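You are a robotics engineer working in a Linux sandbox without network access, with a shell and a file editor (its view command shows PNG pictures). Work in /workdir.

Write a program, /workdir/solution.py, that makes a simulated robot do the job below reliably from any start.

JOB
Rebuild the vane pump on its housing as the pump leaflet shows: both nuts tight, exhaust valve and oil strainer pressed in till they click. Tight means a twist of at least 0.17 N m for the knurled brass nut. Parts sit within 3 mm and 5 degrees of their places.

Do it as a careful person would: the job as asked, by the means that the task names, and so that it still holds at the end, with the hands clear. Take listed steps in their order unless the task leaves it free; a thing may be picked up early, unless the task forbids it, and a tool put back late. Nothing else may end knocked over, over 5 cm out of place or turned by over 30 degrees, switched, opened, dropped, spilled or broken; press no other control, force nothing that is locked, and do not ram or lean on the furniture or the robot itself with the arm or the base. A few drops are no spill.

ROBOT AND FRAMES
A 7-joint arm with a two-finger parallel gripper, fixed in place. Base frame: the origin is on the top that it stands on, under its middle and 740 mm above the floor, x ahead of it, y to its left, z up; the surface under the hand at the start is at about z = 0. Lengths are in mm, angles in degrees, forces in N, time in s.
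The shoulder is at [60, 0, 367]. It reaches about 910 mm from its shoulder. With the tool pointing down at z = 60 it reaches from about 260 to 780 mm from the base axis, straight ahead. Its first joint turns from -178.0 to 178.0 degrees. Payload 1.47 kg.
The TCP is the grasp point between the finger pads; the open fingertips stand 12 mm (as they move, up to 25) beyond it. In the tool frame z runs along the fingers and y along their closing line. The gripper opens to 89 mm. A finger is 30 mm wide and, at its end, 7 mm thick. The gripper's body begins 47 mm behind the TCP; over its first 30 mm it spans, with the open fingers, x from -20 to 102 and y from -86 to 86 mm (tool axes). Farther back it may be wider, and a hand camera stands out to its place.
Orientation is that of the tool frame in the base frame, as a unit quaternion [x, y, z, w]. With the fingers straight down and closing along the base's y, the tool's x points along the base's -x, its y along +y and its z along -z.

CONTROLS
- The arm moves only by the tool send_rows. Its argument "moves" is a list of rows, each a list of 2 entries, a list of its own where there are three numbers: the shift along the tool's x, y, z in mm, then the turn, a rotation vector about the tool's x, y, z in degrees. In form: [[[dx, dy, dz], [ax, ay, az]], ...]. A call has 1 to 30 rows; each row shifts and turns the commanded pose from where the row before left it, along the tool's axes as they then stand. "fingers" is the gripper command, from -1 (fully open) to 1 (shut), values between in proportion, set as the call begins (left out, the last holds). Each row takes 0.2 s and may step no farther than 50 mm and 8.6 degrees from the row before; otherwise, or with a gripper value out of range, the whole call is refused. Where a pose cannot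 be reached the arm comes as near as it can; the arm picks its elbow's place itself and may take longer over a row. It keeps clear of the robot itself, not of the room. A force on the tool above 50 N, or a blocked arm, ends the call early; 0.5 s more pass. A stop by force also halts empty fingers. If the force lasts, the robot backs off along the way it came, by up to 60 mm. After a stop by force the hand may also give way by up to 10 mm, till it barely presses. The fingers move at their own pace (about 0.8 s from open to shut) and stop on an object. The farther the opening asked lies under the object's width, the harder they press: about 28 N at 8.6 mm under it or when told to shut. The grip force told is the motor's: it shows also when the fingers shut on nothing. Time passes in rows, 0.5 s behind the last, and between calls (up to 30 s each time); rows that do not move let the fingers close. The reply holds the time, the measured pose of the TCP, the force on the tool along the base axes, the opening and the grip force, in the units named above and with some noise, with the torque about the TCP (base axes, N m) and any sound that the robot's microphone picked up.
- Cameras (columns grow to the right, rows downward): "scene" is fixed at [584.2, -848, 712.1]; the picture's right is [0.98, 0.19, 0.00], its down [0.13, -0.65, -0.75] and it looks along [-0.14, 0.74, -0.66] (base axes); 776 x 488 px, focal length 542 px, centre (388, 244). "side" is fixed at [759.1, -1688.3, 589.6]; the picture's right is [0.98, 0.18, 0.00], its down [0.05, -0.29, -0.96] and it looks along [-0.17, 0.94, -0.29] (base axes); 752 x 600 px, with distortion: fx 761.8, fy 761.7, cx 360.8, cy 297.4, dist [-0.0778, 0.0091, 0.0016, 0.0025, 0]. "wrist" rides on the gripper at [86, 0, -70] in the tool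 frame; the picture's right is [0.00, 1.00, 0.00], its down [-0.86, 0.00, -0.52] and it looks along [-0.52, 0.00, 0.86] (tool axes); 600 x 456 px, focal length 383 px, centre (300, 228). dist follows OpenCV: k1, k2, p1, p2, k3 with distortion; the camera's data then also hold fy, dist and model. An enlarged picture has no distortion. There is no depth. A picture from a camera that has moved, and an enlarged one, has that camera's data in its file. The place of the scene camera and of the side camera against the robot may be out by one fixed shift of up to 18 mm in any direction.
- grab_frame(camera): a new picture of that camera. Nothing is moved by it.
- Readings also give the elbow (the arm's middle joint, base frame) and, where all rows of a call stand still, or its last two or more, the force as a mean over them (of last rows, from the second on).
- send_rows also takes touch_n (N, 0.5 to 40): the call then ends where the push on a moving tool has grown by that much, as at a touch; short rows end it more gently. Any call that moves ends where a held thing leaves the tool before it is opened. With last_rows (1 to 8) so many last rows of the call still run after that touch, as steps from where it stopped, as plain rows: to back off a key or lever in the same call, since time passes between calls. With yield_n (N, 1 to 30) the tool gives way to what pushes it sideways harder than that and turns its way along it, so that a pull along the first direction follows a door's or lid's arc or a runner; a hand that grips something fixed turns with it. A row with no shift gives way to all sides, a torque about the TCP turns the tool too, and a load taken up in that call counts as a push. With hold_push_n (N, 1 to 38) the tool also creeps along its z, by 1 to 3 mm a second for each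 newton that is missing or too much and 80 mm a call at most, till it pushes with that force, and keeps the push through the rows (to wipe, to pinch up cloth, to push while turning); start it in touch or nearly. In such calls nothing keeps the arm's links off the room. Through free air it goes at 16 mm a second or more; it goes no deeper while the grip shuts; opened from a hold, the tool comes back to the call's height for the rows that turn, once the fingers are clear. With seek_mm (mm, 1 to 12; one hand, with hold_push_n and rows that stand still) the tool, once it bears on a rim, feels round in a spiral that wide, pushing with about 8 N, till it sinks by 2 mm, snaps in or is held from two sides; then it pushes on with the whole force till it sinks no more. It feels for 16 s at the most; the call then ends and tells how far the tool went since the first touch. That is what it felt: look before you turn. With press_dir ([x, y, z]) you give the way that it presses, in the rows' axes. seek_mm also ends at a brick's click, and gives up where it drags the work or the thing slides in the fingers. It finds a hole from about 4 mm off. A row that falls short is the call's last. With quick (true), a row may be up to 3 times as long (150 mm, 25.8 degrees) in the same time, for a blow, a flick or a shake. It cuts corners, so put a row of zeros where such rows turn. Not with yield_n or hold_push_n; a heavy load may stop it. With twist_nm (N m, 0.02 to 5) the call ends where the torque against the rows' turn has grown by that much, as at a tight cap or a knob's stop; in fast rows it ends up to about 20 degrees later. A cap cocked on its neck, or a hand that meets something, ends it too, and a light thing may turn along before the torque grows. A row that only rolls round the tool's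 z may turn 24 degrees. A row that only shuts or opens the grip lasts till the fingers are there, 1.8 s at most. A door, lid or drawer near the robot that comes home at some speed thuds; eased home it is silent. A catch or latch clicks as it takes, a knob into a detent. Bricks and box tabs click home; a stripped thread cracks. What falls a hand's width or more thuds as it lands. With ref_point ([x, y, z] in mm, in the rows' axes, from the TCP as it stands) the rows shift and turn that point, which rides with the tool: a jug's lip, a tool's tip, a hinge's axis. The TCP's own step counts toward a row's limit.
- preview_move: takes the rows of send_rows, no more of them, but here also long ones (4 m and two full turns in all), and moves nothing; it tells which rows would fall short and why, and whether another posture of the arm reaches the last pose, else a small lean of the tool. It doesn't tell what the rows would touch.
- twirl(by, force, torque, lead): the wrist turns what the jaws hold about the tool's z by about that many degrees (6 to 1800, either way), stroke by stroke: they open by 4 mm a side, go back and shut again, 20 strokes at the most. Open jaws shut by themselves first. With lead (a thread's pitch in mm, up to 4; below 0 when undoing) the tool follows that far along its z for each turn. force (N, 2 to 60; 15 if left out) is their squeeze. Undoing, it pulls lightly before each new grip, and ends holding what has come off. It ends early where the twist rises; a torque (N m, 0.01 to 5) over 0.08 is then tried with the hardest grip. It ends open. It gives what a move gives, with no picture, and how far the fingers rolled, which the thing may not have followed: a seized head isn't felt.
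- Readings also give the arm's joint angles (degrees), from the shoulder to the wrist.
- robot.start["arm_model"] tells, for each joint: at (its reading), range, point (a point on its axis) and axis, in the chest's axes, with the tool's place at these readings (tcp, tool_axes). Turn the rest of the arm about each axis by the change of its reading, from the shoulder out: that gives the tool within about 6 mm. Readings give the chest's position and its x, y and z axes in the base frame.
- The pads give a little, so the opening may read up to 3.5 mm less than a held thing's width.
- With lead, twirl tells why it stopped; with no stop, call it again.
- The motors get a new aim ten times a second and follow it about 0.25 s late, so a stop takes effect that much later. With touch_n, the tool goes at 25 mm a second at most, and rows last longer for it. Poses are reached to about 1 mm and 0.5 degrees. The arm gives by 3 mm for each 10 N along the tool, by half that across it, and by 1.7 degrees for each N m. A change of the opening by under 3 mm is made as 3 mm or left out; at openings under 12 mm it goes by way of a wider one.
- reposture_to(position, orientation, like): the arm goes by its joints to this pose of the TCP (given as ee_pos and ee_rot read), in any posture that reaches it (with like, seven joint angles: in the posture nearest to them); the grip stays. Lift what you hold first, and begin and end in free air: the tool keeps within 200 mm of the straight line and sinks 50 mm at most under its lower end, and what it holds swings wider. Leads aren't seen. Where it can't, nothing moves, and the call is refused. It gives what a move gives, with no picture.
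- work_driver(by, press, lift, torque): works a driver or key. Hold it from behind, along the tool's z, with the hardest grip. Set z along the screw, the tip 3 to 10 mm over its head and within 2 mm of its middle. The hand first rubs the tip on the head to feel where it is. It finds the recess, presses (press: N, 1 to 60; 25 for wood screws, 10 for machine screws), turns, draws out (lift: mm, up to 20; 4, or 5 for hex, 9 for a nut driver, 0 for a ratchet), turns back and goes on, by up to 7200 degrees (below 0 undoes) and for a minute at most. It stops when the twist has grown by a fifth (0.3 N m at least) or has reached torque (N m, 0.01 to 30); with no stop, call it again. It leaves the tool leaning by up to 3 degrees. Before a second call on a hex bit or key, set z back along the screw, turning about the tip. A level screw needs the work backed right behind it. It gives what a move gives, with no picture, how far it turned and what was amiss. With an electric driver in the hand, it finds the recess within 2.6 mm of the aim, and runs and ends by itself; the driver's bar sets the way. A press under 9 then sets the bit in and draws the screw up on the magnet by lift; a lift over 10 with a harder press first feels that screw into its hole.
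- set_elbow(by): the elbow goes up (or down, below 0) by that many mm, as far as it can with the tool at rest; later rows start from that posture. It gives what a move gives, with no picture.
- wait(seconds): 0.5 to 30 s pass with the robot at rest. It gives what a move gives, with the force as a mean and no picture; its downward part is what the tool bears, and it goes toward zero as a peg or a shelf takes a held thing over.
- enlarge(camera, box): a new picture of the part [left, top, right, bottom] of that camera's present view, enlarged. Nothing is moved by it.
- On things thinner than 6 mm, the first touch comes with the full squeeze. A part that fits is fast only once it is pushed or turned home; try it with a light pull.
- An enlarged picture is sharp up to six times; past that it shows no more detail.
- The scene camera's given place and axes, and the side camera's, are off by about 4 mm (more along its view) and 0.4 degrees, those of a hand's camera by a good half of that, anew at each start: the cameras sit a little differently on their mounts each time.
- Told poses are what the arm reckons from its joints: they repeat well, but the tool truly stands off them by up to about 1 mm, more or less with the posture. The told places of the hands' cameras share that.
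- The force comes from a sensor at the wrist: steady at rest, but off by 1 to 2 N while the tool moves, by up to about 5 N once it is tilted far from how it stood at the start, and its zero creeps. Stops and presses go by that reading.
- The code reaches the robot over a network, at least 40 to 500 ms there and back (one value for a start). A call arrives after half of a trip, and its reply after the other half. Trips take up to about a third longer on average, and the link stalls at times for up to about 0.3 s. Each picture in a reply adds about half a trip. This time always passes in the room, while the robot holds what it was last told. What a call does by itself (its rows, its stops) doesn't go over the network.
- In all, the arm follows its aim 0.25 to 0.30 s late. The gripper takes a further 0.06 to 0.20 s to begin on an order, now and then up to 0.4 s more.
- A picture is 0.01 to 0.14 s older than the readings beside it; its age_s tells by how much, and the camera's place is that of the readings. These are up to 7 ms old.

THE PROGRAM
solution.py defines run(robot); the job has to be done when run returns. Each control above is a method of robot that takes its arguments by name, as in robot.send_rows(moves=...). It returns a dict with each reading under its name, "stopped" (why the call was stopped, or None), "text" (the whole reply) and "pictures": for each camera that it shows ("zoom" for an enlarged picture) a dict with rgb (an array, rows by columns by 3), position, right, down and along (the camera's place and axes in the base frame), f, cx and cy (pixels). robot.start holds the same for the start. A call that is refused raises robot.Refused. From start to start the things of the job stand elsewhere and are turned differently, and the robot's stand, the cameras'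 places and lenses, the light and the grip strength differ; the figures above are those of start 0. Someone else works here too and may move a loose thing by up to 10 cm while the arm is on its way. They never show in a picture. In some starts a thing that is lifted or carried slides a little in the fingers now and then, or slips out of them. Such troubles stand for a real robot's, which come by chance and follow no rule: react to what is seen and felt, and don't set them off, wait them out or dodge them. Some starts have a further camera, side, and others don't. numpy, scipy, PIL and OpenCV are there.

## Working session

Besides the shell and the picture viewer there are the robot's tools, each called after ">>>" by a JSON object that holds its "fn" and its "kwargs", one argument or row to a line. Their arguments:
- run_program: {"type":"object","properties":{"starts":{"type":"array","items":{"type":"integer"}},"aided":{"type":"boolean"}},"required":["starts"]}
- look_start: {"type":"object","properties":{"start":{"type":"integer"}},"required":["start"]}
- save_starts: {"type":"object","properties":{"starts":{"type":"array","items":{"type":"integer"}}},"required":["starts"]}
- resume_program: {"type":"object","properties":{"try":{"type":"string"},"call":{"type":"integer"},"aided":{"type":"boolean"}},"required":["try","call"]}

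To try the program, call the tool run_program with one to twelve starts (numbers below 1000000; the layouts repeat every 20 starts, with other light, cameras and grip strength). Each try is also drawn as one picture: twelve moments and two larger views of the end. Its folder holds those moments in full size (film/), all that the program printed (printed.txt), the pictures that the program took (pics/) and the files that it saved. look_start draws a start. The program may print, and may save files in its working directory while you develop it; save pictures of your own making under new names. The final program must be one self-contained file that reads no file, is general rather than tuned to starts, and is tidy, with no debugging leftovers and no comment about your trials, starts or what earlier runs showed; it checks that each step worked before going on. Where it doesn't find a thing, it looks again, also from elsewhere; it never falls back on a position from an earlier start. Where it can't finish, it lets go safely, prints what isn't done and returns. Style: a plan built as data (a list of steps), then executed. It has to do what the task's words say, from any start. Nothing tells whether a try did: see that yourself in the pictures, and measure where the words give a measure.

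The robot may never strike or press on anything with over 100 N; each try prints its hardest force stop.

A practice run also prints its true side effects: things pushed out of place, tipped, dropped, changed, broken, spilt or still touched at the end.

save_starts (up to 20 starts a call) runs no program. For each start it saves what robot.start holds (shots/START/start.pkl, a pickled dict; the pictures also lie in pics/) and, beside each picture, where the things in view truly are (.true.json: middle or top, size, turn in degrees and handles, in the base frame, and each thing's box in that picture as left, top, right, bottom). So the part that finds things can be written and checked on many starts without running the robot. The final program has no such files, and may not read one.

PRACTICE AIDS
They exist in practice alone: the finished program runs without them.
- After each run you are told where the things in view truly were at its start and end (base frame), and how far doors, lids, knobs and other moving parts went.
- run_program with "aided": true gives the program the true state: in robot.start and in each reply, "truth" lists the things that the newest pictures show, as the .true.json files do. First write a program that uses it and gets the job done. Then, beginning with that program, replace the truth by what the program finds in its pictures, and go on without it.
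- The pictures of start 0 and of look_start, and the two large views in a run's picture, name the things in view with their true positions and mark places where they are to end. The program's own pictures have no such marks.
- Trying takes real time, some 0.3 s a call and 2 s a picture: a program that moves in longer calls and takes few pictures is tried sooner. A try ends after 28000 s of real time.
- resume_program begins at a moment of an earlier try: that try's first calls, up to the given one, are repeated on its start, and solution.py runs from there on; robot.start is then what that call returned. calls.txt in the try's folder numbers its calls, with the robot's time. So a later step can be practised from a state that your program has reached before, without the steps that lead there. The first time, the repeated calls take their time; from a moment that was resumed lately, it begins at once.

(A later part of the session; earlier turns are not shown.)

```bash
cd /workdir; wc src/*.py; cat src/a_geom.py src/b_shapes.py src/c_parts.py
```

```text
    87    294   2332 src/a_geom.py
   204   1028   8720 src/b_shapes.py
   189   1315  10535 src/c_parts.py
   186   1111   9088 src/d_hand.py
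   281   1750  14598 src/e_vision.py
   244   1377  12159 src/f_arm.py
   482   2860  25606 src/g_world.py
   195   1334  11376 src/h_grasp.py
   483   2459  23835 src/i_work.py
    43    207   2129 src/z_run.py
  2394  13735 120378 total
"""Rebuilds the vane pump on its housing.

Lengths are in mm, angles in degrees, forces in N. A pose is a 4 x 4 matrix.
"""
import re
from collections import Counter
from contextlib import suppress
from copy import copy
from dataclasses import dataclass
from functools import lru_cache, partial
from itertools import chain, islice, product
from typing import Callable

import cv2
import numpy as np
from scipy import ndimage
from scipy.spatial import ConvexHull
from scipy.spatial.distance import cdist
from scipy.spatial.transform import Rotation

# ---------------------------------------------------------------- geometry

EX, EY, EZ = np.eye(3)


def unit(v):
    return v / (np.linalg.norm(v, axis=-1, keepdims=True) + 1e-12)


def wrap(angle, period=360.0):
    return (angle + period / 2) % period - period / 2


def turn(vector):
    """Rotation matrix of a rotation vector."""
    return cv2.Rodrigues(np.radians(np.asarray(vector, float)))[0]


def turn_vector(matrix):
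    return Rotation.from_matrix(matrix[:3, :3]).as_rotvec(degrees=True)


def swing(a, b):
    """Rotation vector of the shortest turn from direction a to direction b."""
    axis = np.cross(a, b)
    if np.linalg.norm(axis) < 1e-9 and a @ b < 0:
        return 180 * unit(np.cross(a, EX if abs(a[0]) < 0.7 else EY))
    return unit(axis) * np.degrees(np.arctan2(np.linalg.norm(axis), a @ b))


def angle_between(a, b):
    return float(np.linalg.norm(swing(a, b)))


def bearing(v):
    return float(np.degrees(np.arctan2(v[1], v[0])))


def pose(position=(0, 0, 0), rotation=None, yaw=0.0):
    out = np.eye(4)
    out[:3, :3] = turn(EZ * yaw) if rotation is None else rotation
    out[:3, 3] = position
    return out


def inverse(frame):
    return pose(-frame[:3, :3].T @ frame[:3, 3], frame[:3, :3].T)


def carry(frame, points):
    return np.asarray(points, float) @ frame[:3, :3].T + frame[:3, 3]


def shifted(frame, offset):
    return pose(frame[:3, 3] + offset, frame[:3, :3])


def nudged(frame, change):
    """The frame shifted by change[:3] and turned about its origin by change[3:]."""
    return pose(frame[:3, 3] + change[:3], turn(change[3:]) @ frame[:3, :3])


def change_between(a, b):
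    """The change that nudges frame a to frame b."""
    return np.concatenate([b[:3, 3] - a[:3, 3], turn_vector(b[:3, :3] @ a[:3, :3].T)])


# ---------------------------------------------------------------- solids

CORNERS = np.array([(x, y, z) for x in (-1, 1) for y in (-1, 1) for z in (-1, 1)], float)


def arc(centre, radius, start=0.0, end=360.0):
    count = int(max(abs(end - start) / 11, np.radians(abs(end - start)) * radius / 2.1)) + 1
    angles = np.radians(np.linspace(start, end, count, endpoint=False))
    return np.asarray(centre, float) + radius * np.stack([np.cos(angles), np.sin(angles)], 1)


def polar(radius, angle):
    return radius * np.array([np.cos(np.radians(angle)), np.sin(np.radians(angle))])


def line(a, b, step=1.45):
    return np.linspace(a, b, int(np.linalg.norm(np.subtract(b, a)) / step) + 1, endpoint=False)


def rectangle(half_x, half_y, centre=(0, 0), step=1.45):
    corners = np.array([(-1, -1), (1, -1), (1, 1), (-1, 1)]) * (half_x, half_y) + centre
    return np.vstack([line(a, b, step) for a, b in zip(corners, np.roll(corners, -1, 0))])


def grid(low, high, step):
    return np.stack(np.meshgrid(*(np.arange(a, b + step / 2, step) for a, b in zip(low, high))), -1)


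def at_height(points, z):
    points = np.asarray(points, float)
    return np.concatenate([points, np.full_like(points[..., :1], z)], -1)


def grown(loop, margin):
    along = unit(np.roll(loop, -1, 0) - np.roll(loop, 1, 0))
    return loop + margin * along[:, ::-1] * (1, -1)


def column(loop, low, high):
    return np.vstack([at_height(loop, low), at_height(loop, high)])


def loop_edges(loop, z):
    ahead = np.roll(loop, -1, 0)
    return at_height((loop + ahead) / 2, z), at_height(unit(ahead - loop), 0.0)


def join_edges(edges):
    if not edges:
        return np.zeros((0, 3)), np.zeros((0, 3))
    return np.vstack([e[0] for e in edges]), np.vstack([e[1] for e in edges])


class Prism:
    """An outline (first loop) with holes (other loops), drawn out along z; creases are its upright edges."""
    GRID = 0.25

    def __init__(self, loops, low, high, creases=()):
        self.loops, self.low, self.high = loops, low, high
        self.corner = loops[0].min(0) - 1
        self.mask = None
        uprights = [line((*crease, low), (*crease, high)) for crease in creases]
        self.sharp_edges = join_edges([loop_edges(loop, high) for loop in loops]
                                      + [(points, np.tile(EZ, (len(points), 1))) for points in uprights])

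    def edges(self, eye):
        return self.sharp_edges

    def inside(self, points):
        if self.mask is None:
            width, height = ((self.loops[0].max(0) + 1 - self.corner) / self.GRID).astype(int)
            mask = np.zeros((height, width), np.uint8)
            cv2.fillPoly(mask, [np.int32((p - self.corner) / self.GRID * 8) for p in self.loops], 1, shift=3)
            self.mask = cv2.erode(mask, np.ones((3, 3), np.uint8)).astype(bool)
        cell = np.rint((points[..., :2] - self.corner) / self.GRID).astype(int)
        rows, columns = self.mask.shape
        within = self.mask[cell[..., 1].clip(0, rows - 1), cell[..., 0].clip(0, columns - 1)]
        return within & (points[..., 2] > self.low + 0.05) & (points[..., 2] < self.high - 0.05)

    def skin(self):
        """Points on the outer wall and the top."""
        heights = np.linspace(self.low, self.high, int((self.high - self.low) / 9) + 2)
        top = grid(self.loops[0].min(0), self.loops[0].max(0), 5.0).reshape(-1, 2)
        top = top[self.inside(at_height(top, (self.low + self.high) / 2))]
        return np.vstack([at_height(self.loops[0], z) for z in heights] + [at_height(top, self.high)])


class Block:
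    """A box with chamfered edges, standing on z = 0; it is recognised by its outline."""

    def __init__(self, half_x, half_y, height, chamfer):
        self.half, self.centre = np.array([half_x, half_y, height / 2]), EZ * height / 2
        self.chamfer = chamfer
        self.corners = self.centre + np.vstack([CORNERS * (self.half - chamfer * (1 - axis)) for axis in np.eye(3)])

    def edges(self, eye):
        local = (self.corners - eye) @ turn(swing(EZ, unit(self.centre - eye)))
        hull = self.corners[cv2.convexHull(np.float32(local[:, :2] / local[:, 2:]), returnPoints=False)[:, 0]]
        sides = [(line(a, b, 0.9)[1:], unit(b - a)) for a, b in zip(hull, np.roll(hull, -1, 0))]
        return join_edges([(points, np.tile(way, (len(points), 1))) for points, way in sides])

    def inside(self, points):
        return (abs(points - self.centre) < self.half - self.chamfer).all(-1)

    def skin(self):
        outline = rectangle(*self.half[:2], step=3.0)
        return np.vstack([at_height(outline, z) for z in np.linspace(0, 2 * self.half[2], 7)])


class Lathe:
    """A round solid with a profile of (radius, z) from the bottom up; rims are its sharp circles."""

    def __init__(self, profile, rims=(), centre=(0, 0), flanks=True):
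        self.profile = np.array(profile, float)
        self.centre = np.array([*centre, 0.0])
        self.flanks = flanks
        self.rims = []
        for radius, z in rims:
            ring = arc((0, 0), radius)
            self.rims.append((at_height(ring + centre, z), at_height(unit(ring[:, ::-1] * (-1, 1)), 0.0)))

    def edges(self, eye):
        edges = list(self.rims)
        eye = eye - self.centre
        for (r0, z0), (r1, z1) in zip(self.profile, self.profile[1:]):
            if not self.flanks or z1 - z0 < 0.9:
                continue
            cosine = (r0 + (r1 - r0) / (z1 - z0) * (eye[2] - z0)) / (np.hypot(*eye[:2]) + 1e-9)
            if abs(cosine) > 0.97:
                continue
            count = min(int((z1 - z0) / 0.93) + 1, 16)
            part = (np.arange(count)[:, None] + 0.5) / count
            for side in (-1, 1):
                way = polar(1, bearing(eye) + side * np.degrees(np.arccos(cosine)))
                a, b = np.array([*(r0 * way), z0]), np.array([*(r1 * way), z1])
                edges.append((self.centre + a + part * (b - a), np.tile(unit(b - a), (count, 1))))
        return join_edges(edges)

    def inside(self, points):
        local = points - self.centre
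        radius = np.interp(local[..., 2], self.profile[:, 1], self.profile[:, 0], 0, 0)
        ends = (local[..., 2] > self.profile[0, 1] + 0.05) & (local[..., 2] < self.profile[-1, 1] - 0.05)
        return ends & (np.hypot(local[..., 0], local[..., 1]) < radius - 0.1)

    def skin(self):
        rings = np.vstack([line(a, b, 5.0) for a, b in zip(self.profile, self.profile[1:])] + [self.profile[-1]])
        return np.vstack([at_height(arc(self.centre[:2], r), z) for r, z in rings])


class Placed:
    """A solid in a pose of its own."""

    def __init__(self, solid, frame):
        self.solid, self.frame, self.back = solid, frame, inverse(frame)

    def edges(self, eye):
        points, tangents = self.solid.edges(carry(self.back, eye))
        return carry(self.frame, points), tangents @ self.frame[:3, :3].T

    def inside(self, points):
        return self.solid.inside(carry(self.back, points))

    def skin(self):
        return carry(self.frame, self.solid.skin())


class Shape:
    """A rigid thing made of solids."""
    STEPS = np.concatenate([np.arange(0.4, 8, 0.6), np.arange(8, 40, 1.6), np.arange(40, 130, 4.0)])

    def __init__(self, *solids):
        self.solids = solids
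        self.skin = np.vstack([solid.skin() for solid in solids])
        self.middle = (self.skin.min(0) + self.skin.max(0)) / 2
        self.radius = np.linalg.norm(self.skin - self.middle, axis=1).max()

    def edges(self, eye):
        return join_edges([solid.edges(eye) for solid in self.solids])

    def inside(self, points):
        return np.any([solid.inside(points) for solid in self.solids], 0)

    def hides(self, points, eye):
        """For each point, whether this shape lies between it and the eye."""
        rays = points[:, None] + unit(eye - points)[:, None] * self.STEPS[:, None]
        return self.inside(rays).any(1)


class Screen:
    """Convex things that block the view, each given by points on it."""

    def __init__(self, clouds):
        faces = [np.unique(ConvexHull(points).equations.round(4), axis=0) for points in clouds]
        self.firsts = np.cumsum([0] + [len(planes) for planes in faces[:-1]])
        self.normals, self.offsets = np.vstack(faces)[:, :3].T, np.vstack(faces)[:, 3] + 0.5

    def hides(self, points, eye):
        here, there = points @ self.normals + self.offsets, eye @ self.normals + self.offsets
        crossing = here / (here - there - 1e-9)
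        enter = np.maximum.reduceat(np.where(here > there, crossing, 0), self.firsts, 1)
        leave = np.minimum.reduceat(np.where(here > there, 1, crossing), self.firsts, 1)
        return (enter.clip(0) < leave.clip(None, 1)).any(1)


# ---------------------------------------------------------------- the pump and its parts
# The pump's frame stands on the bench under the shaft, with the studs on its -y side.
# A part's frame is upright when the part is assembled.

BODY_CENTRE = np.array([0.0, 3.75])
BODY_RADIUS = 40.8
STUDS = [(-50.05, -14.0), (50.05, -14.0)]
VALVE_PORT, STRAINER_PORT = (-21.0, 24.0), (21.0, 24.0)
STUD_TOP, SHAFT_TOP, TRAY_TOP = 111.0, 89.0, 12.0
NUT_LEAD, NUT_TWIST = 1.0, 0.25


def eared_outline():
    ear, radius = np.array(STUDS[1]), 8.85
    low, high = (BODY_CENTRE + polar(BODY_RADIUS, a) for a in (-34.3, -5.2))
    first, last = (wrap(bearing(p - ear) + side * np.degrees(np.arccos(radius / np.linalg.norm(p - ear))))
                   for p, side in ((low, 1), (high, -1)))
    half = np.vstack([arc(BODY_CENTRE, BODY_RADIUS, -90, -34.3), line(low, ear + polar(radius, first)),
                      arc(ear, radius, first, last), line(ear + polar(radius, last), high),
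                      arc(BODY_CENTRE, BODY_RADIUS, -5.2, 90)])
    return np.vstack([half, [BODY_CENTRE + (0, BODY_RADIUS)], half[:0:-1] * (-1, 1)])


def eared(height, *holes):
    return Prism([eared_outline(), *holes, *(arc(stud, 3.6) for stud in STUDS)], 0, height)


def two_flats(radius, flat):
    angle = np.degrees(np.arccos(flat / radius))
    half = np.vstack([line(polar(radius, -angle), polar(radius, angle), 0.9), arc((0, 0), radius, angle, 180 - angle)])
    return np.vstack([half, -half])


def rotor_shape(height):
    angle = np.degrees(np.arcsin(2.88 / 27))
    half = np.vstack([line(polar(27, -angle), (8.55, -2.88)), line((8.55, -2.88), (8.55, 2.88)),
                      line((8.55, 2.88), polar(27, angle)), arc((0, 0), 27, angle, 180 - angle)])
    return Shape(Prism([np.vstack([half, -half]), two_flats(7.5, 5.45)], 0, height))


def stud_solid(centre):
    return Lathe([(2.92, 34), (2.92, 92), (2.92, STUD_TOP - 2), (2, STUD_TOP)], [(2, STUD_TOP)], centre)


BASE = Prism([rectangle(75, 57.5, (0, 2.3), 5.0)], 0, 8)
HOUSING = Shape(Prism([eared_outline(), arc((0, 0), 13.15)], 8, 34), BASE, *map(stud_solid, STUDS),
                Lathe([(5, 34), (5, 85), (3, SHAFT_TOP)], [(3, SHAFT_TOP)], flanks=False))
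SHAFT = Shape(Prism([two_flats(7.05, 5.05)], 34, 85, CORNERS[::2, :2] * (5.05, 4.92)),
              Lathe([(5, 85), (3, SHAFT_TOP)], flanks=False))
CASTING = Shape(Prism([grown(eared_outline(), 3.2)], 8, 30))
TRAY = Shape(Prism([rectangle(130, 55, step=4.0)], 0, TRAY_TOP))
HOLDERS = [Shape(Prism([arc((x, -30), radius)], TRAY_TOP, 20)) for x, radius in ((-93.5, 10), (-23.5, 5.5), (36.5, 5.5))]
HOLDERS += [Shape(Prism([rectangle(7, 12, (x, 27.5))], TRAY_TOP, 18)) for x in (-108, -68, -28, 12)]
LEAFLET_HALF, LEAFLET_FOOT, LEAFLET_SLOPE = np.array([210.0, 148.5]), 194.0, pose((0, 77, 134), turn(60 * EX))
LEAFLET = Shape(Placed(Prism([rectangle(*LEAFLET_HALF, step=6.0)], -3, 0), LEAFLET_SLOPE))


class Grip:
    """A way to hold a part.

    point has to lie between the pads, from least to depth behind the fingertips. ways are the
    closing directions, or None for any across the part's axis. gap is the room left at each
    side on the way in. Grips that are not for fitting serve only to bring a part into reach.
    """

    def __init__(self, point, width, least, depth, ways=None, gap=5.0, offsets=(0,), fitting=True):
        self.point, self.width, self.least, self.depth = np.array(point, float), width, least, depth
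        self.ways, self.gap, self.offsets, self.fitting = ways, gap, offsets, fitting


class Kind:
    """A sort of part.

    rests are the directions of its frame that can point up when it lies still: first the
    assembled one; from each other one it is turned over to the one before. twins are the turns
    about its middle that leave it the same. tint bounds its colour against the bench, as
    log ratios of red and of blue to green. circles are the radii by which it is spotted.
    crown is what tells it from its empty seat once it is fitted, where that is not its shape.
    """

    def __init__(self, name, shape, grips, tint, rests=(EZ,), twins=(), circles=(), centre=(0, 0), perch=0.0,
                 crown=None):
        self.name, self.shape, self.grips, self.tint = name, shape, grips, np.array(tint)
        self.rests, self.circles, self.perch = [unit(np.array(r, float)) for r in rests], circles, perch
        self.round, self.flat = isinstance(shape.solids[0], Lathe), isinstance(shape.solids[0], Prism)
        self.crown, self.stemmed = crown or shape, bool(shape.skin[:, 2].min() < 0)
        self.face = np.array([*centre, shape.solids[0].skin()[:, 2].max()])
        about = pose((0, 0, shape.middle[2]))
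        self.twins = [np.eye(4)] + [about @ pose(rotation=turn(180 * axis)) @ inverse(about) for axis in twins]

    def yaws(self, rest):
        """Turns about the vertical that cover all the ways it can look in a rest."""
        if self.round and abs(self.rests[rest][2]) > 0.99:
            return [0]
        return range(0, 180 if len(self.twins) == 4 else 360, 4 if self.flat else 12)

    def resting(self, rest, middle, floor, yaw=0.0):
        """The pose in which the part lies on a floor of that height."""
        return self.grounded(turn(EZ * yaw) @ turn(swing(self.rests[rest], EZ)), middle, floor)

    def grounded(self, rotation, middle, floor):
        position = np.array([*middle[:2], 0.0]) - rotation @ self.shape.middle
        position[2] = floor - (self.shape.skin @ rotation[2]).min()
        return pose(position, rotation)

    def rest_of(self, frame):
        """The rest nearest to this pose, and the angle by which the pose is off it."""
        ups = [(frame @ twin)[2, :3] for twin in self.twins]
        if self.round:
            ups = [np.array([np.hypot(*up[:2]), 0, up[2]]) for up in ups]
        errors = [min(angle_between(rest, up) for up in ups) for rest in self.rests]
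        return int(np.argmin(errors)), min(errors)


def leaning(angle):
    return turn(EY * angle) @ EZ


def level_ways(angles):
    return [np.array([*polar(1, a), 0.0]) for a in angles]


STEEL = [(-0.03, 0.42), (-0.1, 0.45)]
ANYWHERE = (0, 4, -4, 8, -8, 11, -11)
BETWEEN_EARS = level_ways([90, 80, 100, 70, 110, 60, 120, 52, 128])


def rotor_kind(name, height):
    grip = Grip((0, 0, height - 4), 54, 3, min(16, height - 5), level_ways(range(90, 270, 10)))
    return Kind(name, rotor_shape(height), [grip], STEEL, (EZ, EY), (EX, EY, EZ), circles=[27])


def ring_kind(name, height):
    grips = [Grip((*BODY_CENTRE, height - 4), 2 * BODY_RADIUS, 3, min(16, height - 5), BETWEEN_EARS)]
    grips += [Grip((*(BODY_CENTRE + polar(34.4, a)), height - 4), 13, 3, 14, level_ways([a]), fitting=False)
              for a in (20, 40, 60, 90, 120, 140, 160, 240, 270, 300)]
    return Kind(name, Shape(eared(height, arc(BODY_CENTRE, 31.7))), grips, STEEL, twins=[EY],
                circles=[BODY_RADIUS], centre=BODY_CENTRE)


def vane_kind(name, height, depth, tint):
    grips = [Grip((0, 0, height - 3.5), 5, 2, depth, [EY], 4, ANYWHERE),
             Grip((0, 0, height / 2), 5, 1, 4, [EY], 4, ANYWHERE, fitting=False),
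             Grip((0, 0, height / 2), height, 1, 4, [EZ], 3, ANYWHERE, fitting=False)]
    grips += [Grip((0, y, z), 20, 1.5, 4, [EX], 3, ANYWHERE + (12.5, -12.5), fitting=False)
              for y in (-2, 2) for z in (4, height / 2, height - 4)]
    return Kind(name, Shape(Block(10, 2.5, height, 0.6)), grips, tint, (EZ, EY, EX), (EX, EY, EZ),
                crown=Shape(Prism([rectangle(9.7, 2.2, step=0.9)], height - 0.2, height)))


SEAL = Kind("shaft seal", Shape(Lathe([(12.45, 0), (12.45, 5.7)], [(12.45, 0), (12.45, 5.7), (7.55, 5.7)])),
            [Grip((0, 0, 4.5), 24.9, 1.5, 7.8)], [(0.42, 1.6), (-1.4, -0.08)], twins=[EX],
            circles=[12.45, 7.55], perch=20)
TALL_ROTOR, SHORT_ROTOR = rotor_kind("tall rotor", 25.8), rotor_kind("short rotor", 15.8)
TALL_RING, SHORT_RING = ring_kind("tall ring", 26), ring_kind("short ring", 16)
BROWN_VANE = vane_kind("brown vane", 25.3, 8.5, [(0.45, 1.3), (-1.2, -0.05)])
GREEN_VANE = vane_kind("green vane", 15.3, 5.8, [(-1.2, -0.1), (-0.9, 0.03)])
PLATE = Kind("middle plate", Shape(eared(6, arc((0, 0), 7.9), arc((0, 31), 3.5))),
             [Grip((*BODY_CENTRE, 4), 2 * BODY_RADIUS, 1.8, 7, BETWEEN_EARS, offsets=ANYWHERE + (12.5, -12.5))],
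             STEEL, twins=[EY], circles=[BODY_RADIUS], centre=BODY_CENTRE, perch=12)
COVER = Kind("end cover", Shape(eared(8, arc(VALVE_PORT, 3.55), arc(STRAINER_PORT, 4.55)),
                                Lathe([(12.5, 8), (12.5, 20), (10.5, 22)], flanks=False)),
             [Grip((0, 0, 17), 25, 3, 7.5, level_ways(range(90, 270, 15)), offsets=(0, 6, -6))],
             STEEL, circles=[BODY_RADIUS], centre=BODY_CENTRE)
WASHER = Kind("washer", Shape(Lathe([(9.03, 0), (9.03, 1.6)], [(9.03, 1.6), (3.32, 1.6)], flanks=False)),
              [Grip((0, 0, 1.6), 18, 0.55, 8.5)], STEEL, twins=[EX], circles=[9.03, 3.32], perch=20,
              crown=Shape(Prism([np.vstack([arc((0, 0), 9.03, 100, 260), arc((0, 0), 9.03, 260, 100)])], 1.4, 1.6)))
NUT = Kind("knurled nut", Shape(Lathe([(7, 0), (7, 4.99), (12.5, 5), (12.5, 15)], [(12.5, 15), (3.32, 15)])),
           [Grip((0, 0, 11), 25, 2.5, 9, offsets=ANYWHERE)], [(0.15, 0.75), (-2.5, -0.15)], (EZ, EX, -EZ),
           circles=[12.5, 3.32])
VALVE = Kind("exhaust valve",
             Shape(Lathe([(2.1, -7), (3.12, -5.8), (3.12, -0.01), (9.8, 0), (9.8, 2), (6, 5), (6, 15.4),
                          (5.55, 16.45), (4.5, 16.9)], [(2.1, -7), (9.8, 0), (9.8, 2), (6, 5), (5.55, 16.45)])),
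             [Grip((0, 0, 12), 12, 2.5, 6, gap=6, offsets=(0, 4, -4, 7, -7, 10.5, -10.5)),
              Grip((0, 0, 1), 19.6, 2, 6, None, 4, ANYWHERE, fitting=False)],
             [(0.8, 3.0), (-0.4, 0.5)], (EZ, leaning(42.3), leaning(106), -EZ))
STRAINER = Kind("oil strainer",
                Shape(Lathe([(3.12, -7), (4.1, -5.8), (4.1, -0.01), (9, 0), (9, 3), (8.5, 3.01), (8.5, 23),
                             (9, 23.01), (9, 24.3), (8.3, 25)], [(3.12, -7), (9, 0), (9, 3), (9, 23), (8.5, 24.9)])),
                [Grip((0, 0, 18), 18, 3, 9, offsets=ANYWHERE), Grip((0, 0, 20.5), 18, 3, 9, offsets=ANYWHERE),
                 Grip((0, 0, 12), 18, 3, 9, offsets=ANYWHERE, fitting=False)],
                [(0.1, 0.5), (-0.5, 0.35)], (EZ, EX, -EZ))


def lookalikes(kind):
    groups = (TALL_ROTOR, SHORT_ROTOR), (TALL_RING, SHORT_RING, PLATE, COVER), (BROWN_VANE, SEAL)
    return next((group for group in groups if kind in group), (kind,))
```

```bash
cd /workdir; cat src/d_hand.py src/f_arm.py src/h_grasp.py
```

```text
# ---------------------------------------------------------------- the robot's body

FULL_OPENING = 88.9
FINGER_HALF_WIDTH = 15.0
CAMERA = pose((85.5, 0, -70.6), np.array([[0, -0.8557, -0.5175], [1, 0, 0], [0, -0.5175, 0.8557]]))


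def tip_length(opening):
    """How far the fingertips stand beyond the TCP; the fingers swing on 55 mm links."""
    return float(np.sqrt(55 ** 2 - (opening / 2 - 9) ** 2) - 30)


class Hand:
    """The gripper at one opening, as boxes in the tool frame."""

    def __init__(self, opening):
        tip, pad = tip_length(opening), opening / 2
        finger = [(-15, 15, pad, pad + 7, tip - 20, tip), (-15.5, 15.5, pad, pad + 14, tip - 42, tip - 17),
                  (-20, 20, pad, pad + 27, tip - 75, tip - 36), (-9, 9, pad, 56 + 0.68 * pad, -60 - 0.62 * pad, tip - 52)]
        body = [(-21, 21, -54, 54, -95, -47), (-17, 17, -53, 53, -150, -95), (-30, 30, -40, 40, -150, -58),
                (-38, 38, -25, 25, -150, -95), (-57, -30, -18, 18, -118, -76),
                (68, 104, -18, 18, -92, -52), (30, 80, -8, 8, -122, -75)]
        boxes = np.array(finger + [(a, b, -d, -c, e, f) for a, b, c, d, e, f in finger] + body)
        self.centres, self.halves = (boxes[:, 1::2] + boxes[:, ::2]) / 2, (boxes[:, 1::2] - boxes[:, ::2]) / 2
        self.corners = (self.centres[:, None] + self.halves[:, None] * CORNERS).reshape(-1, 3)
        self.body = self.corners[-len(body) * len(CORNERS):]

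    def distance(self, points):
        """Distance of each point from the hand, below zero inside."""
        beyond = abs(points[:, None] - self.centres) - self.halves
        return (np.linalg.norm(beyond.clip(0), axis=2) + beyond.max(2).clip(None, 0)).min(1)

    def hides(self, points, eye):
        """For each point, whether a finger lies between it and the eye, or nearly."""
        centres, halves = self.centres[:8], self.halves[:8] + 0.7
        way = (eye - points)[:, None] + 1e-9
        a, b = (centres - halves - points[:, None]) / way, (centres + halves - points[:, None]) / way
        return (np.minimum(a, b).max(2).clip(0) < np.maximum(a, b).min(2).clip(None, 1)).any(1)


hand_at = lru_cache(64)(Hand)


class Kinematics:
    """The arm's model, as the robot gives it."""

    def __init__(self, start):
        model = start["arm_model"]
        chest = pose(start["chest position"], np.transpose(start["chest axes"]))
        self.zero, self.limits = np.array(model["at"]), np.array(model["range"])
        self.points, self.axes = carry(chest, model["point"]), unit(np.array(model["axis"]) @ chest[:3, :3].T)
        self.tool = chest @ pose(model["tcp"], np.transpose(model["tool_axes"]))
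        self.shoulder = self.points[0]

    def forward(self, joints):
        """The tool's pose, a point on each joint's axis, and the axes."""
        frame, points, axes = np.eye(4), [], []
        for point, axis, angle in zip(self.points, self.axes, joints - self.zero):
            points.append(carry(frame, point))
            axes.append(frame[:3, :3] @ axis)
            rotation = turn(axis * angle)
            frame = frame @ pose(point - rotation @ point, rotation)
        return frame @ self.tool, np.array(points), np.array(axes)

    def solve(self, target, joints, mobility=np.ones(7), rounds=8):
        """Joint angles near the given ones that reach the target, or None."""
        for _ in range(rounds):
            tool, points, axes = self.forward(joints)
            twist = cv2.Rodrigues(target[:3, :3] @ tool[:3, :3].T)[0][:, 0]
            error = np.concatenate([target[:3, 3] - tool[:3, 3], 300 * twist])
            if np.linalg.norm(error) < 2:
                return joints
            jacobian = np.hstack([np.cross(axes, tool[:3, 3] - points), 300 * axes]).T * mobility
            step = np.degrees(mobility * (jacobian.T @ np.linalg.solve(jacobian @ jacobian.T + 100 * np.eye(6), error)))
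            joints = joints + step / max(1.0, abs(step).max() / 20)
        return None

    def azimuth(self, frame):
        return bearing(frame[:3, 3] - self.shoulder)

    def wrist(self, frame):
        """Where the wrist's centre stands from the shoulder when the arm is in its natural posture."""
        back = frame[:3, 3] - 247 * frame[:3, 2] - self.shoulder
        outward = unit(back * (1, 1, 0))
        return back - 76 * unit(outward - frame[:3, 2] * (outward @ frame[:3, 2]))

    def within_reach(self, frame):
        wrist = self.wrist(frame)
        return np.linalg.norm(wrist) < 642 and np.hypot(*wrist[:2]) > 160

    def natural(self, frame):
        """Joint angles for a pose with the elbow up, or None."""
        wrist = self.wrist(frame)
        span = min(np.linalg.norm(wrist), 640)
        lift = np.degrees(np.arccos((298 ** 2 + span ** 2 - 351 ** 2) / (2 * 298 * span)))
        fold = 203 - np.degrees(np.arccos((298 ** 2 + 351 ** 2 - span ** 2) / (2 * 298 * 351)))
        pitch = angle_between(EZ, wrist) - lift - 10
        seed = np.array([bearing(wrist), pitch, 0, fold, 0, 0, 0])
        tool, _, axes = self.forward(seed)
        seed[5] = swing(tool[:3, 2], frame[:3, 2]) @ axes[5]
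        seed[6] = wrap(bearing(wrist) - split(frame)[1])
        joints = self.solve(frame, seed, np.array([1, 1, 0.6, 1, 1, 1, 1]), 25)
        if joints is not None:
            joints[6] = wrap(joints[6])
        return joints

    def allows(self, joints, margin):
        return joints is not None and (np.minimum(joints - self.limits[:, 0], self.limits[:, 1] - joints) > margin).all()

    def link_points(self, joints):
        """Points along the middle of the elbow, the forearm and the wrist."""
        tool, points, axes = self.forward(joints)
        return np.vstack([points[2:4], points[5] - np.outer((0, 50, 100, 150, 210, 270), axes[4]),
                          tool[:3, 3] - np.outer((175, 215, 250), tool[:3, 2])])


def split(frame):
    """A tool pose's lean from straight down (a rotation vector) and the heading of its x axis."""
    lean = swing(-EZ, frame[:3, 2])
    return lean, bearing(turn(-lean) @ frame[:3, 0])


def tool_pose(position, heading, lean=(0, 0, 0)):
    return pose(position, turn(lean) @ turn(EZ * heading) @ np.diag([1.0, -1, -1]))


def stand_clouds(shoulder):
    """Points on the robot's mounting plate, its pedestal, its column and the mast behind it."""
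    return [Prism([rectangle(138, 173, (-2, 47), 6.0)], 70, 100).skin()[::2], Lathe([(112, 0), (112, 70)]).skin()[::7],
            Lathe([(66, 100), (66, 300), (85, 320), (85, 430)], centre=shoulder[:2]).skin()[::23],
            Lathe([(32, 100), (32, 800)], centre=(-95, 159)).skin()[::41]]


class Fence:
    """The rectangle of the bench top. Walls and shelves may stand beyond it, so the arm stays over it."""

    def __init__(self, points):
        centre, size, yaw = cv2.minAreaRect(np.float32(points[:, :2]))
        self.back, self.low, self.high = inverse(pose((*centre, 0), yaw=yaw)), np.array(size) / -2, np.array(size) / 2

    def room(self, points):
        local = carry(self.back, points)[..., :2]
        return np.minimum(local - self.low, self.high - local).min(-1)

    def including(self, points, margin):
        wider, local = copy(self), carry(self.back, points)[:, :2]
        wider.low, wider.high = np.minimum(self.low, local.min(0) - margin), np.maximum(self.high, local.max(0) + margin)
        return wider


class Obstacles:
    """The things to keep clear of, as points; each group has its own safety margin."""
    LINK_RADIUS, WALL_MARGIN = 54.0, 30.0
    FAR = 25.0

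    def __init__(self, groups, fence):
        self.points, self.fence = np.vstack([points for points, _ in groups]), fence
        self.margins = np.concatenate([np.full(len(points), float(margin)) for points, margin in groups])
        self.tall = self.points[:, 2] > 60

    def admitting(self, links, corners):
        """The same, with the fence moved out to where the arm and the hand already are."""
        wider = copy(self)
        wider.fence = self.fence.including(links, self.LINK_RADIUS + self.WALL_MARGIN + 5).including(corners, self.FAR)
        return wider

    def near(self, frame, low, high):
        local = carry(inverse(frame), self.points)
        close = ((local > low - self.FAR - 12) & (local < high + self.FAR + 12)).all(1)
        return local[close], self.margins[close]

    def hand_room(self, hand, frame):
        points, margins = self.near(frame, hand.corners.min(0), hand.corners.max(0))
        inside = self.fence.room(carry(frame, hand.corners)).min(initial=self.FAR)
        return (hand.distance(points) - margins).min(initial=inside)

    def part_room(self, shape, frame):
        low, high = shape.skin.min(0), shape.skin.max(0)
        points, margins = self.near(frame, low, high)
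        return (np.linalg.norm(points - points.clip(low, high), axis=1) - margins).min(initial=self.FAR)

    def link_room(self, links):
        gaps = cdist(links, self.points[self.tall]) - self.margins[self.tall]
        return min(gaps.min(), links[:, 2].min() - 10, self.fence.room(links).min() - self.WALL_MARGIN) - self.LINK_RADIUS


# ---------------------------------------------------------------- moving the arm

class Trouble(Exception):
    """Something did not go as meant; the step may be tried again."""


class NoWay(Trouble):
    """There is no clear way to a pose; nothing has moved."""


COMPLIANCE = np.array([0.15, 0.15, 0.3])


class Arm:
    """Sends the arm to poses.

    aim is the commanded pose, from which each row counts. bias is what has to be added to the
    tool's readings for them to agree with the told places of the hand's camera. tare is the
    force that was read when the hand was last in free air.
    """

    def __init__(self, robot):
        self.robot, self.reading = robot, robot.start
        self.kinematics = Kinematics(robot.start)
        self.bias, self.pictures = np.zeros(6), 0
        self.aim, self.doubt = self.tool, 1.0
        self.clicked, self.tare = False, np.zeros(3)

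    @property
    def tool(self):
        return nudged(pose(self.reading["ee_pos"], Rotation.from_quat(self.reading["ee_rot"]).as_matrix()), self.bias)

    @property
    def joints(self):
        return np.array(self.reading["joint angles"], float)

    @property
    def opening(self):
        return float(self.reading["opening"])

    @property
    def force(self):
        return self.reading["wrist_force"] - self.tare

    def agree_with(self, tool):
        """Learns the bias from the tool's pose as a picture tells it."""
        self.pictures += 1
        change = change_between(self.tool, tool) / min(self.pictures, 4)
        self.bias, self.aim = self.bias + change, nudged(self.aim, change)

    def take_in(self, reply, aim=None):
        """Notes a reply. Without a known aim, the measured pose has to stand for it."""
        self.reading = reply
        self.clicked |= bool(re.search("heard:.*(snap|click)", reply["text"]))
        if aim is None:
            self.aim, self.doubt = self.tool, 1 + self.force @ self.force / 4
        else:
            self.aim = aim
        return reply

    def rows(self, frames):
        steps = [inverse(a) @ b for a, b in zip([self.aim, *frames], frames)]
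        return [[step[:3, 3].round(4).tolist(), turn_vector(step).round(4).tolist()] for step in steps]

    def follow(self, frames, **options):
        """Goes through these poses, one row each; tells whether it got to the end."""
        for first in range(0, len(frames), 30):
            batch = frames[first:first + 30]
            reply = self.robot.send_rows(moves=self.rows(batch), **options)
            arrived = not reply["stopped"] and "out of reach" not in reply["text"]
            self.take_in(reply, batch[-1] if arrived and "hold_push_n" not in options else None)
            if not arrived:
                return False
        return True

    def straight(self, goal, speed, start=None):
        """Poses on the straight way to a goal, for a speed in mm/s."""
        start = self.aim if start is None else start
        change = change_between(start, goal)
        count = int(max(np.linalg.norm(change[:3]) / (0.2 * speed), np.linalg.norm(change[3:]) / 8)) + 1
        return [nudged(start, change * (i + 1) / count) for i in range(count)]

    def glide(self, frames):
        """A move through free air, ending at rest."""
        if not self.follow(frames + [frames[-1]] * 2):
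            raise Trouble(f"the arm stopped short ({self.reading['stopped'] or 'out of reach'})")
        if np.linalg.norm(self.force) < 8:
            self.tare = self.tare + self.force
        trust = self.doubt / (1 + self.doubt)
        self.aim, self.doubt = nudged(self.aim, trust * change_between(self.aim, self.tool)), trust + 0.02

    def move(self, goal, speed=80.0):
        self.glide(self.straight(goal, speed))

    def corrected(self, goal):
        """What to aim at for a goal straight below, given how the tool now stands off its aim."""
        return shifted(goal, 0.4 * (self.aim - self.tool)[:3, 3])

    def feel(self, goal, speed, touch):
        """Moves toward a goal till the push grows by touch; tells whether it met something."""
        return not self.follow(self.straight(goal, speed), touch_n=touch)

    def bear(self, force, till=lambda: False):
        """Pushes straight down in small steps up to a force, easing any pull to the side."""
        start = self.tool
        for _ in range(14):
            if self.force[2] > force - 2.5 or till():
                return
            aside = (0.5 * (start - self.tool)[:3, 3] + 0.12 * self.force) * (1, 1, 0)
            arrived = self.follow([shifted(self.aim, aside - EZ * min(2.5, 0.22 * (force - self.force[2])))] * 4)
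            note('    bear', (self.tool - start)[:3, 3], (self.aim - start)[:3, 3], self.force, self.opening)
            if not arrived:
                return

    def alight(self):
        """Sinks the last millimetres, till the fingertips rest lightly on the floor."""
        for _ in range(7):
            if self.force[2] < 0.8:
                self.follow([shifted(self.aim, -EZ * 0.6)] * 2)
                note('    alight', self.tool[2, 3], self.force)

    def worm(self, force):
        """Pushes down in small steps and gives way to the side, as a chamfer leads, till the tool sinks."""
        start = self.tool
        for _ in range(8):
            step = (0.22 * self.force * (1, 1, 0)).clip(-0.7, 0.7) - EZ * np.clip(0.2 * (force - self.force[2]), -1, 1)
            arrived = self.follow([shifted(self.aim, step)] * 2)
            note('    worm', (self.tool - start)[:3, 3], (self.aim - start)[:3, 3], self.force)
            if not arrived or (start - self.tool)[2, 3] > 1.5:
                return

    def seek(self, width, force):
        """Feels round in a spiral, pushing down, and follows the held part as far as it sinks."""
        self.follow([self.aim] * 3, hold_push_n=force, press_dir=(-self.aim[2, :3]).tolist(), seek_mm=width)

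    def ease(self):
        """Takes the strain out of the arm where it still bears on something."""
< truncated lines 324-370 >
... load):
        """The least distance of the hand and its load from the bench and all on it."""
        hand = hand_at(self.opening)
        gaps = [obstacles.hand_room(hand, frame), carry(frame, hand.corners)[:, 2].min()]
        if load:
            shape, hold = load
            gaps += [obstacles.part_room(shape, frame @ hold), carry(frame @ hold, shape.skin)[:, 2].min()]
        return min(gaps)

    def is_clear(self, frames, obstacles, load):
        """Whether hand, load and arm keep their distance; they may come closer where the way begins and ends."""
        ends = [(end[:3, 3], self.room(end, obstacles, load) - 1) for end in (self.aim, frames[-1])]
        for frame in frames:
            needed = min(16, *(gap + 0.15 * max(0, np.linalg.norm(frame[:3, 3] - end) - 50) for end, gap in ends))
            if self.room(frame, obstacles, load) < needed:
                return False
        joints = self.joints
        least = min(0.0, obstacles.link_room(self.kinematics.link_points(joints)) - 1)
        for frame in frames:
            joints = self.kinematics.solve(frame, joints)
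            if not self.kinematics.allows(joints, -2) or obstacles.link_room(self.kinematics.link_points(joints)) < least:
                return False
        return True

    def can_follow(self, frames):
        sparse = frames[::-1][::(len(frames) - 1) // 30 + 1][::-1]
        return "would fall short" not in self.robot.preview_move(moves=self.rows(sparse))["text"]

    def travel(self, goal, obstacles, load=None, onward=()):
        """Goes to a goal by a clear way, provided the poses onward can be reached from there.

        load is the (shape, pose in the tool frame) of a held part.
        """
        joints = self.kinematics.natural(goal)
        if joints is not None and obstacles.link_room(self.kinematics.link_points(joints)) > -5:
            obstacles = obstacles.admitting(self.kinematics.link_points(self.joints), carry(self.aim, hand_at(self.opening).corners))
            tail = [frame for a, b in zip([goal, *onward], onward) for frame in self.straight(b, 150, a)]
            clear = (frames for frames in self.routes(goal, joints[6]) if self.is_clear(frames, obstacles, load))
            for frames in islice(clear, 3):
                if self.can_follow(frames + tail):
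                    self.glide(frames)
                    return self.straighten(joints, obstacles, load)
        note('noway', goal[:3, 3], split(goal), joints, self.joints)
        raise NoWay("there is no clear way for the arm")

    def straighten(self, joints, obstacles, load):
        """Takes up these joint angles where the elbow has wandered far from them and there is room."""
        goal = self.aim
        frames = [self.kinematics.forward(between)[0] for between in np.linspace(self.joints, joints, 9)]
        needed = min(15, self.room(goal, obstacles, load) - 3)
        if abs(joints - self.joints).max() > 25 and all(self.room(frame, obstacles, load) > max(needed, 8) for frame in frames):
            note('straighten', self.joints, max(np.linalg.norm(f[:3, 3] - goal[:3, 3]) for f in frames))
            told = nudged(goal, -self.bias)
            try:
                self.take_in(self.robot.reposture_to(position=told[:3, 3].tolist(), like=joints.tolist(),
                                                     orientation=Rotation.from_matrix(told[:3, :3]).as_quat().tolist()))
            except self.robot.Refused:
                return
            note('   ->', self.joints, self.tool[:3, 3] - goal[:3, 3])


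# ---------------------------------------------------------------- choosing a grasp

HOVER = 45.0
TIP_CLEARANCE = 1.0


@dataclass
class Grasp:
    """hold is the part's pose in the tool frame; goal is its pose when it is let go."""
    grip: Grip
    hold: np.ndarray
    goal: np.ndarray

    @property
    def opening(self):
        return self.grip.width and min(FULL_OPENING, max(12.5, self.grip.width + 2 * self.grip.gap))

    def tool_for(self, frame):
        return frame @ inverse(self.hold)


class Planner:
    """Finds the ways in which a part can be taken from where it lies.

    In the pump it is to be let go at seat, after a way down of length rise, with the fingertips above level.
    """
    TILTS = range(-64, 65, 8)

    def __init__(self, kinematics, bench, part, seat, level, rise):
        self.kinematics, self.part, self.seat, self.level, self.rise = kinematics, part, seat, level, rise
        self.bench, self.obstacles, self.screen = bench, bench.obstacles(but=part), bench.screen()
        self.floor = min(part.floor, bench.floor_at(part.middle))
        self.rooms = {}

    def strain(self, tool, slope=0.1):
        """How awkward a tool pose is for the arm; the fingers' closing line may slope by that much at most."""
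        if tool[2, 2] > -0.39 or abs(tool[2, 1]) > slope or not self.kinematics.within_reach(tool):
            return np.inf
        lean, heading = split(tool)
        roll = abs(wrap(self.kinematics.azimuth(tool) - heading))
        return np.linalg.norm(lean) + 0.03 * roll + 0.5 * max(0.0, roll - 140)

    def directions(self, grip):
        """The turns of the tool, in the part's frame, that give a grip, with their strain at the pick."""
        frame, slope = self.part.frame, min(0.5, 0.1 + np.radians(self.part.tilt))
        for (rank, way), sign in product(enumerate(grip.ways or level_ways(range(0, 180, 15))), (1, -1)):
            closing = frame[:3, :3] @ way * sign
            for tilt in self.TILTS if abs(closing[2]) < slope else ():
                along = turn(closing * tilt) @ unit(closing * closing[2] - EZ)
                rotation = np.column_stack([np.cross(closing, along), closing, along])
                tool = pose(carry(frame, grip.point) - along * (tip_length(grip.width) - grip.least), rotation)
                strain = self.strain(tool, slope)
                if np.isfinite(strain):
                    yield frame[:3, :3].T @ rotation, strain + 0.3 * rank * bool(grip.ways)

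    def options(self, grips, goals, floor):
        """All grasps in which the fingertips stay above the floors at both ends, with their costs."""
        for grip in grips:
            offsets, span = np.array(grip.offsets, float), grip.width / 2 + grip.gap + 7
            for rotation, strain in self.directions(grip):
                fingers = pose(grip.point, rotation)
                hold = pose(EZ * tip_length(grip.width)) @ inverse(fingers)
                for goal in goals:
                    cost, depths = strain + 1.5 * self.strain(goal @ fingers), grip.depth
                    if not np.isfinite(cost):
                        continue
                    for frame, level in ((self.part.frame, self.floor), (goal, floor)):
                        across, aslant, along, height = frame[2] @ fingers
                        corners = height - offsets * across - FINGER_HALF_WIDTH * abs(across) - span * abs(aslant)
                        depths = np.minimum(depths, (corners - level - TIP_CLEARANCE) / -along)
                    for offset, deepest in zip(offsets, depths):
                        for depth in np.arange(deepest, grip.least - 0.01, -8):
                            yield (cost + max(offset / 2, -2 * offset) + 40 * (1 - depth / grip.depth),
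                                   Grasp(grip, shifted(hold, (offset, 0, -depth)), goal))

    def room(self, grasp, frame, rise):
        """The room that the hand has at a pose of the part and on the way up from it; below 0 if the arm can't."""
        tool = grasp.tool_for(frame)
        key = (*tool[:3, 3].round(), *tool[:3, :2].round(2).flat, grasp.opening)
        if key not in self.rooms:
            room = carry(tool, hand_at(grasp.opening).body)[:, 2].min() - 3
            for height, width in product((0, 12, 30), (grasp.opening, grasp.grip.width)):
                if room > 0:
                    room = min(room, self.obstacles.hand_room(hand_at(width), shifted(tool, EZ * height)))
            for end in (tool, shifted(tool, EZ * rise)):
                if room > 0:
                    joints = self.kinematics.natural(end)
                    if not self.kinematics.allows(joints, 5) or self.obstacles.link_room(self.kinematics.link_points(joints)) < 0:
                        room = -1.0
            self.rooms[key] = room
        return self.rooms[key]

    def grasps(self, grips, goals, floor=0.0, rise=HOVER):
        """Workable grasps, best first. rise is the length of the way down to the goals."""
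        found, skin = [], self.part.kind.shape.skin[::3]
        for cost, grasp in sorted(self.options(grips, goals, floor), key=lambda option: option[0]):
            if len(found) >= 12 and (cost > min(total for total, _ in found) or len(found) >= 60):
                break
            pick = self.room(grasp, self.part.frame, HOVER)
            place = self.room(grasp, grasp.goal, rise) if pick > 0.7 else -1.0
            if place > 0.7 and hand_at(grasp.grip.width).distance(carry(grasp.hold, skin)).min() > -0.3:
                eye = (grasp.tool_for(self.part.frame) @ CAMERA)[:3, 3] + EZ * HOVER
                hidden = self.screen.hides(carry(self.part.frame, skin), eye).mean()
                found.append((cost + 60 / pick + 20 / place + 40 * hidden, grasp))
        return [grasp for _, grasp in sorted(found, key=lambda option: option[0])]

    def fitting_grasps(self):
        kind = self.part.kind
        twins = [pose(yaw=yaw) for yaw in range(0, 360, 15)] if kind.round else kind.twins
        return self.grasps([grip for grip in kind.grips if grip.fitting], [self.seat @ twin for twin in twins], self.level, self.rise)

    def rough_grips(self):
        """Grips of a lying round part by its two outermost points in any level direction."""
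        frame, skin = self.part.frame, self.part.kind.shape.skin
        for way in level_ways(range(0, 180, 6)) @ frame[:3, :3]:
            extent = skin @ way
            ends = [skin[abs(extent - end) < 0.3].mean(0) for end in (extent.min(), extent.max())]
            if angle_between(way, ends[1] - ends[0]) < 25:
                yield Grip(np.mean(ends, 0), np.ptp(extent), 3, 7, [way], 3.5, (0, 4, -4, 7, -7, 9, -9))

    def layings(self, rest, place, drop=0.0):
        kind = self.part.kind
        return [kind.resting(rest, place, drop, yaw) @ twin for yaw in range(0, 360, 20) for twin in kind.twins]

    def turnings(self, places):
        """Grips and goals that set the part down turned further upright."""
        kind = self.part.kind
        for rest, drop, place in product(range(kind.stemmed, self.part.rest), (0.0, 4.5), places):
            yield kind.grips, self.layings(rest, place, drop)

    def shiftings(self, places):
        """Grips and goals that set the part down as it lies."""
        kind, rotation = self.part.kind, self.part.frame[:3, :3]
        for grips, place in product((kind.grips, list(self.rough_grips()) if kind.round else []), places):
            if self.part.tilt > 3 and not kind.round:
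                yield grips, self.layings(self.part.rest, place)
            yield grips, [kind.grounded(turn(EZ * yaw) @ rotation, place, 0.0) for yaw in range(0, 360, 20)]

    def leads_on(self, frame, places):
        """Whether the part, lying about so on the bench, could be fitted or turned further upright."""
        later, kind = copy(self), self.part.kind
        for yaw in (-12, 12):
            later.part, later.floor = Part(kind, nudged(frame, (0, 0, 0, 0, 0, yaw))), 0.0
            if not (later.fitting_grasps() or any(later.grasps(*choice) for choice in later.turnings(places))):
                return False
        return True

    def staging_grasps(self, places):
        """Grasps that bring the part to one of these places on the bench, from where it is easier to take."""
        makeshift = []
        for grips, goals in chain(self.turnings(places), self.shiftings(places)):
            while grasps := self.grasps(grips, goals):
                makeshift, best = makeshift or grasps, grasps[0].goal
                if self.leads_on(best, places):
                    return grasps
                goals = [goal for goal in goals if np.linalg.norm(change_between(best, goal)[3:]) > 50]
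        return makeshift

    def stances(self, point, opening):
        """Tool poses of all headings and tilts with the lowest edge of the fingertips just over the floor at a point."""
        for heading, tilt in product(range(0, 360, 15), (0, 20, -20, 32, -32, 42, -42)):
            tool = tool_pose((0, 0, 0), heading) @ pose(rotation=turn(EY * tilt))
            edge = carry(tool, (-np.sign(tool[2, 0].round(6)) * FINGER_HALF_WIDTH, 0, tip_length(opening)))
            yield shifted(tool, np.array([*point[:2], self.floor + 1.5]) - edge)

    def access(self, stroke):
        """From how many sides the open hand could get at the part after it has been pushed by a stroke."""
        part, room = self.part, self.obstacles.part_room
        rooms = [room(part.kind.shape, shifted(part.frame, stroke * share + 3 * EZ)) for share in np.linspace(0, 1, 7)]
        if min(rooms) < min(rooms[0], 2) - 0.5 or rooms[-1] < 2 or np.ptp(self.bench.floor_at(part.skin + stroke)) > 0:
            return 0
        opening = min(FULL_OPENING, round(2 * part.kind.shape.radius))
        return sum(self.kinematics.within_reach(tool) and self.obstacles.hand_room(hand_at(opening), shifted(tool, EZ * 2)) > 3
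                   for tool in self.stances(part.middle + stroke, opening))

    def shoves(self):
        """Ways to push the part to where it is easier to get at, with the shut fingers or with one open finger."""
        part, options = self.part, []
        for way, length in product(level_ways(range(0, 360, 15)), (35, 70)):
            access = self.access(way * length)
            for opening in (0, FULL_OPENING) if access else ():
                for tool in self.stances(part.middle + way * opening / 2, opening):
                    if abs(way @ tool[:3, 1]) > 0.99 or abs(way @ tool[:3, 1]) < 0.01 and not opening:
                        cost = self.strain(tool) + (length + opening) / 4 - 30 * np.log(access)
                        options.append((cost, opening, tool, way, length))
        for cost, opening, tool, way, length in sorted(options, key=lambda option: option[0]):
            for back in np.arange(0, part.kind.shape.radius + 40, 1.5) if np.isfinite(cost) else ():
                hold = inverse(shifted(tool, -way * back)) @ part.frame
                if hand_at(opening).distance(carry(hold, part.kind.shape.skin[::3])).min() > 2.5:
                    grasp = Grasp(Grip((0, 0, 0), opening, 0, 0), hold, shifted(part.frame, way * (length + 3)))
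                    if all(self.room(grasp, shifted(part.frame, way * gone), HOVER) > 1 for gone in range(0, length + 8, 7)):
                        yield grasp
                    break
```

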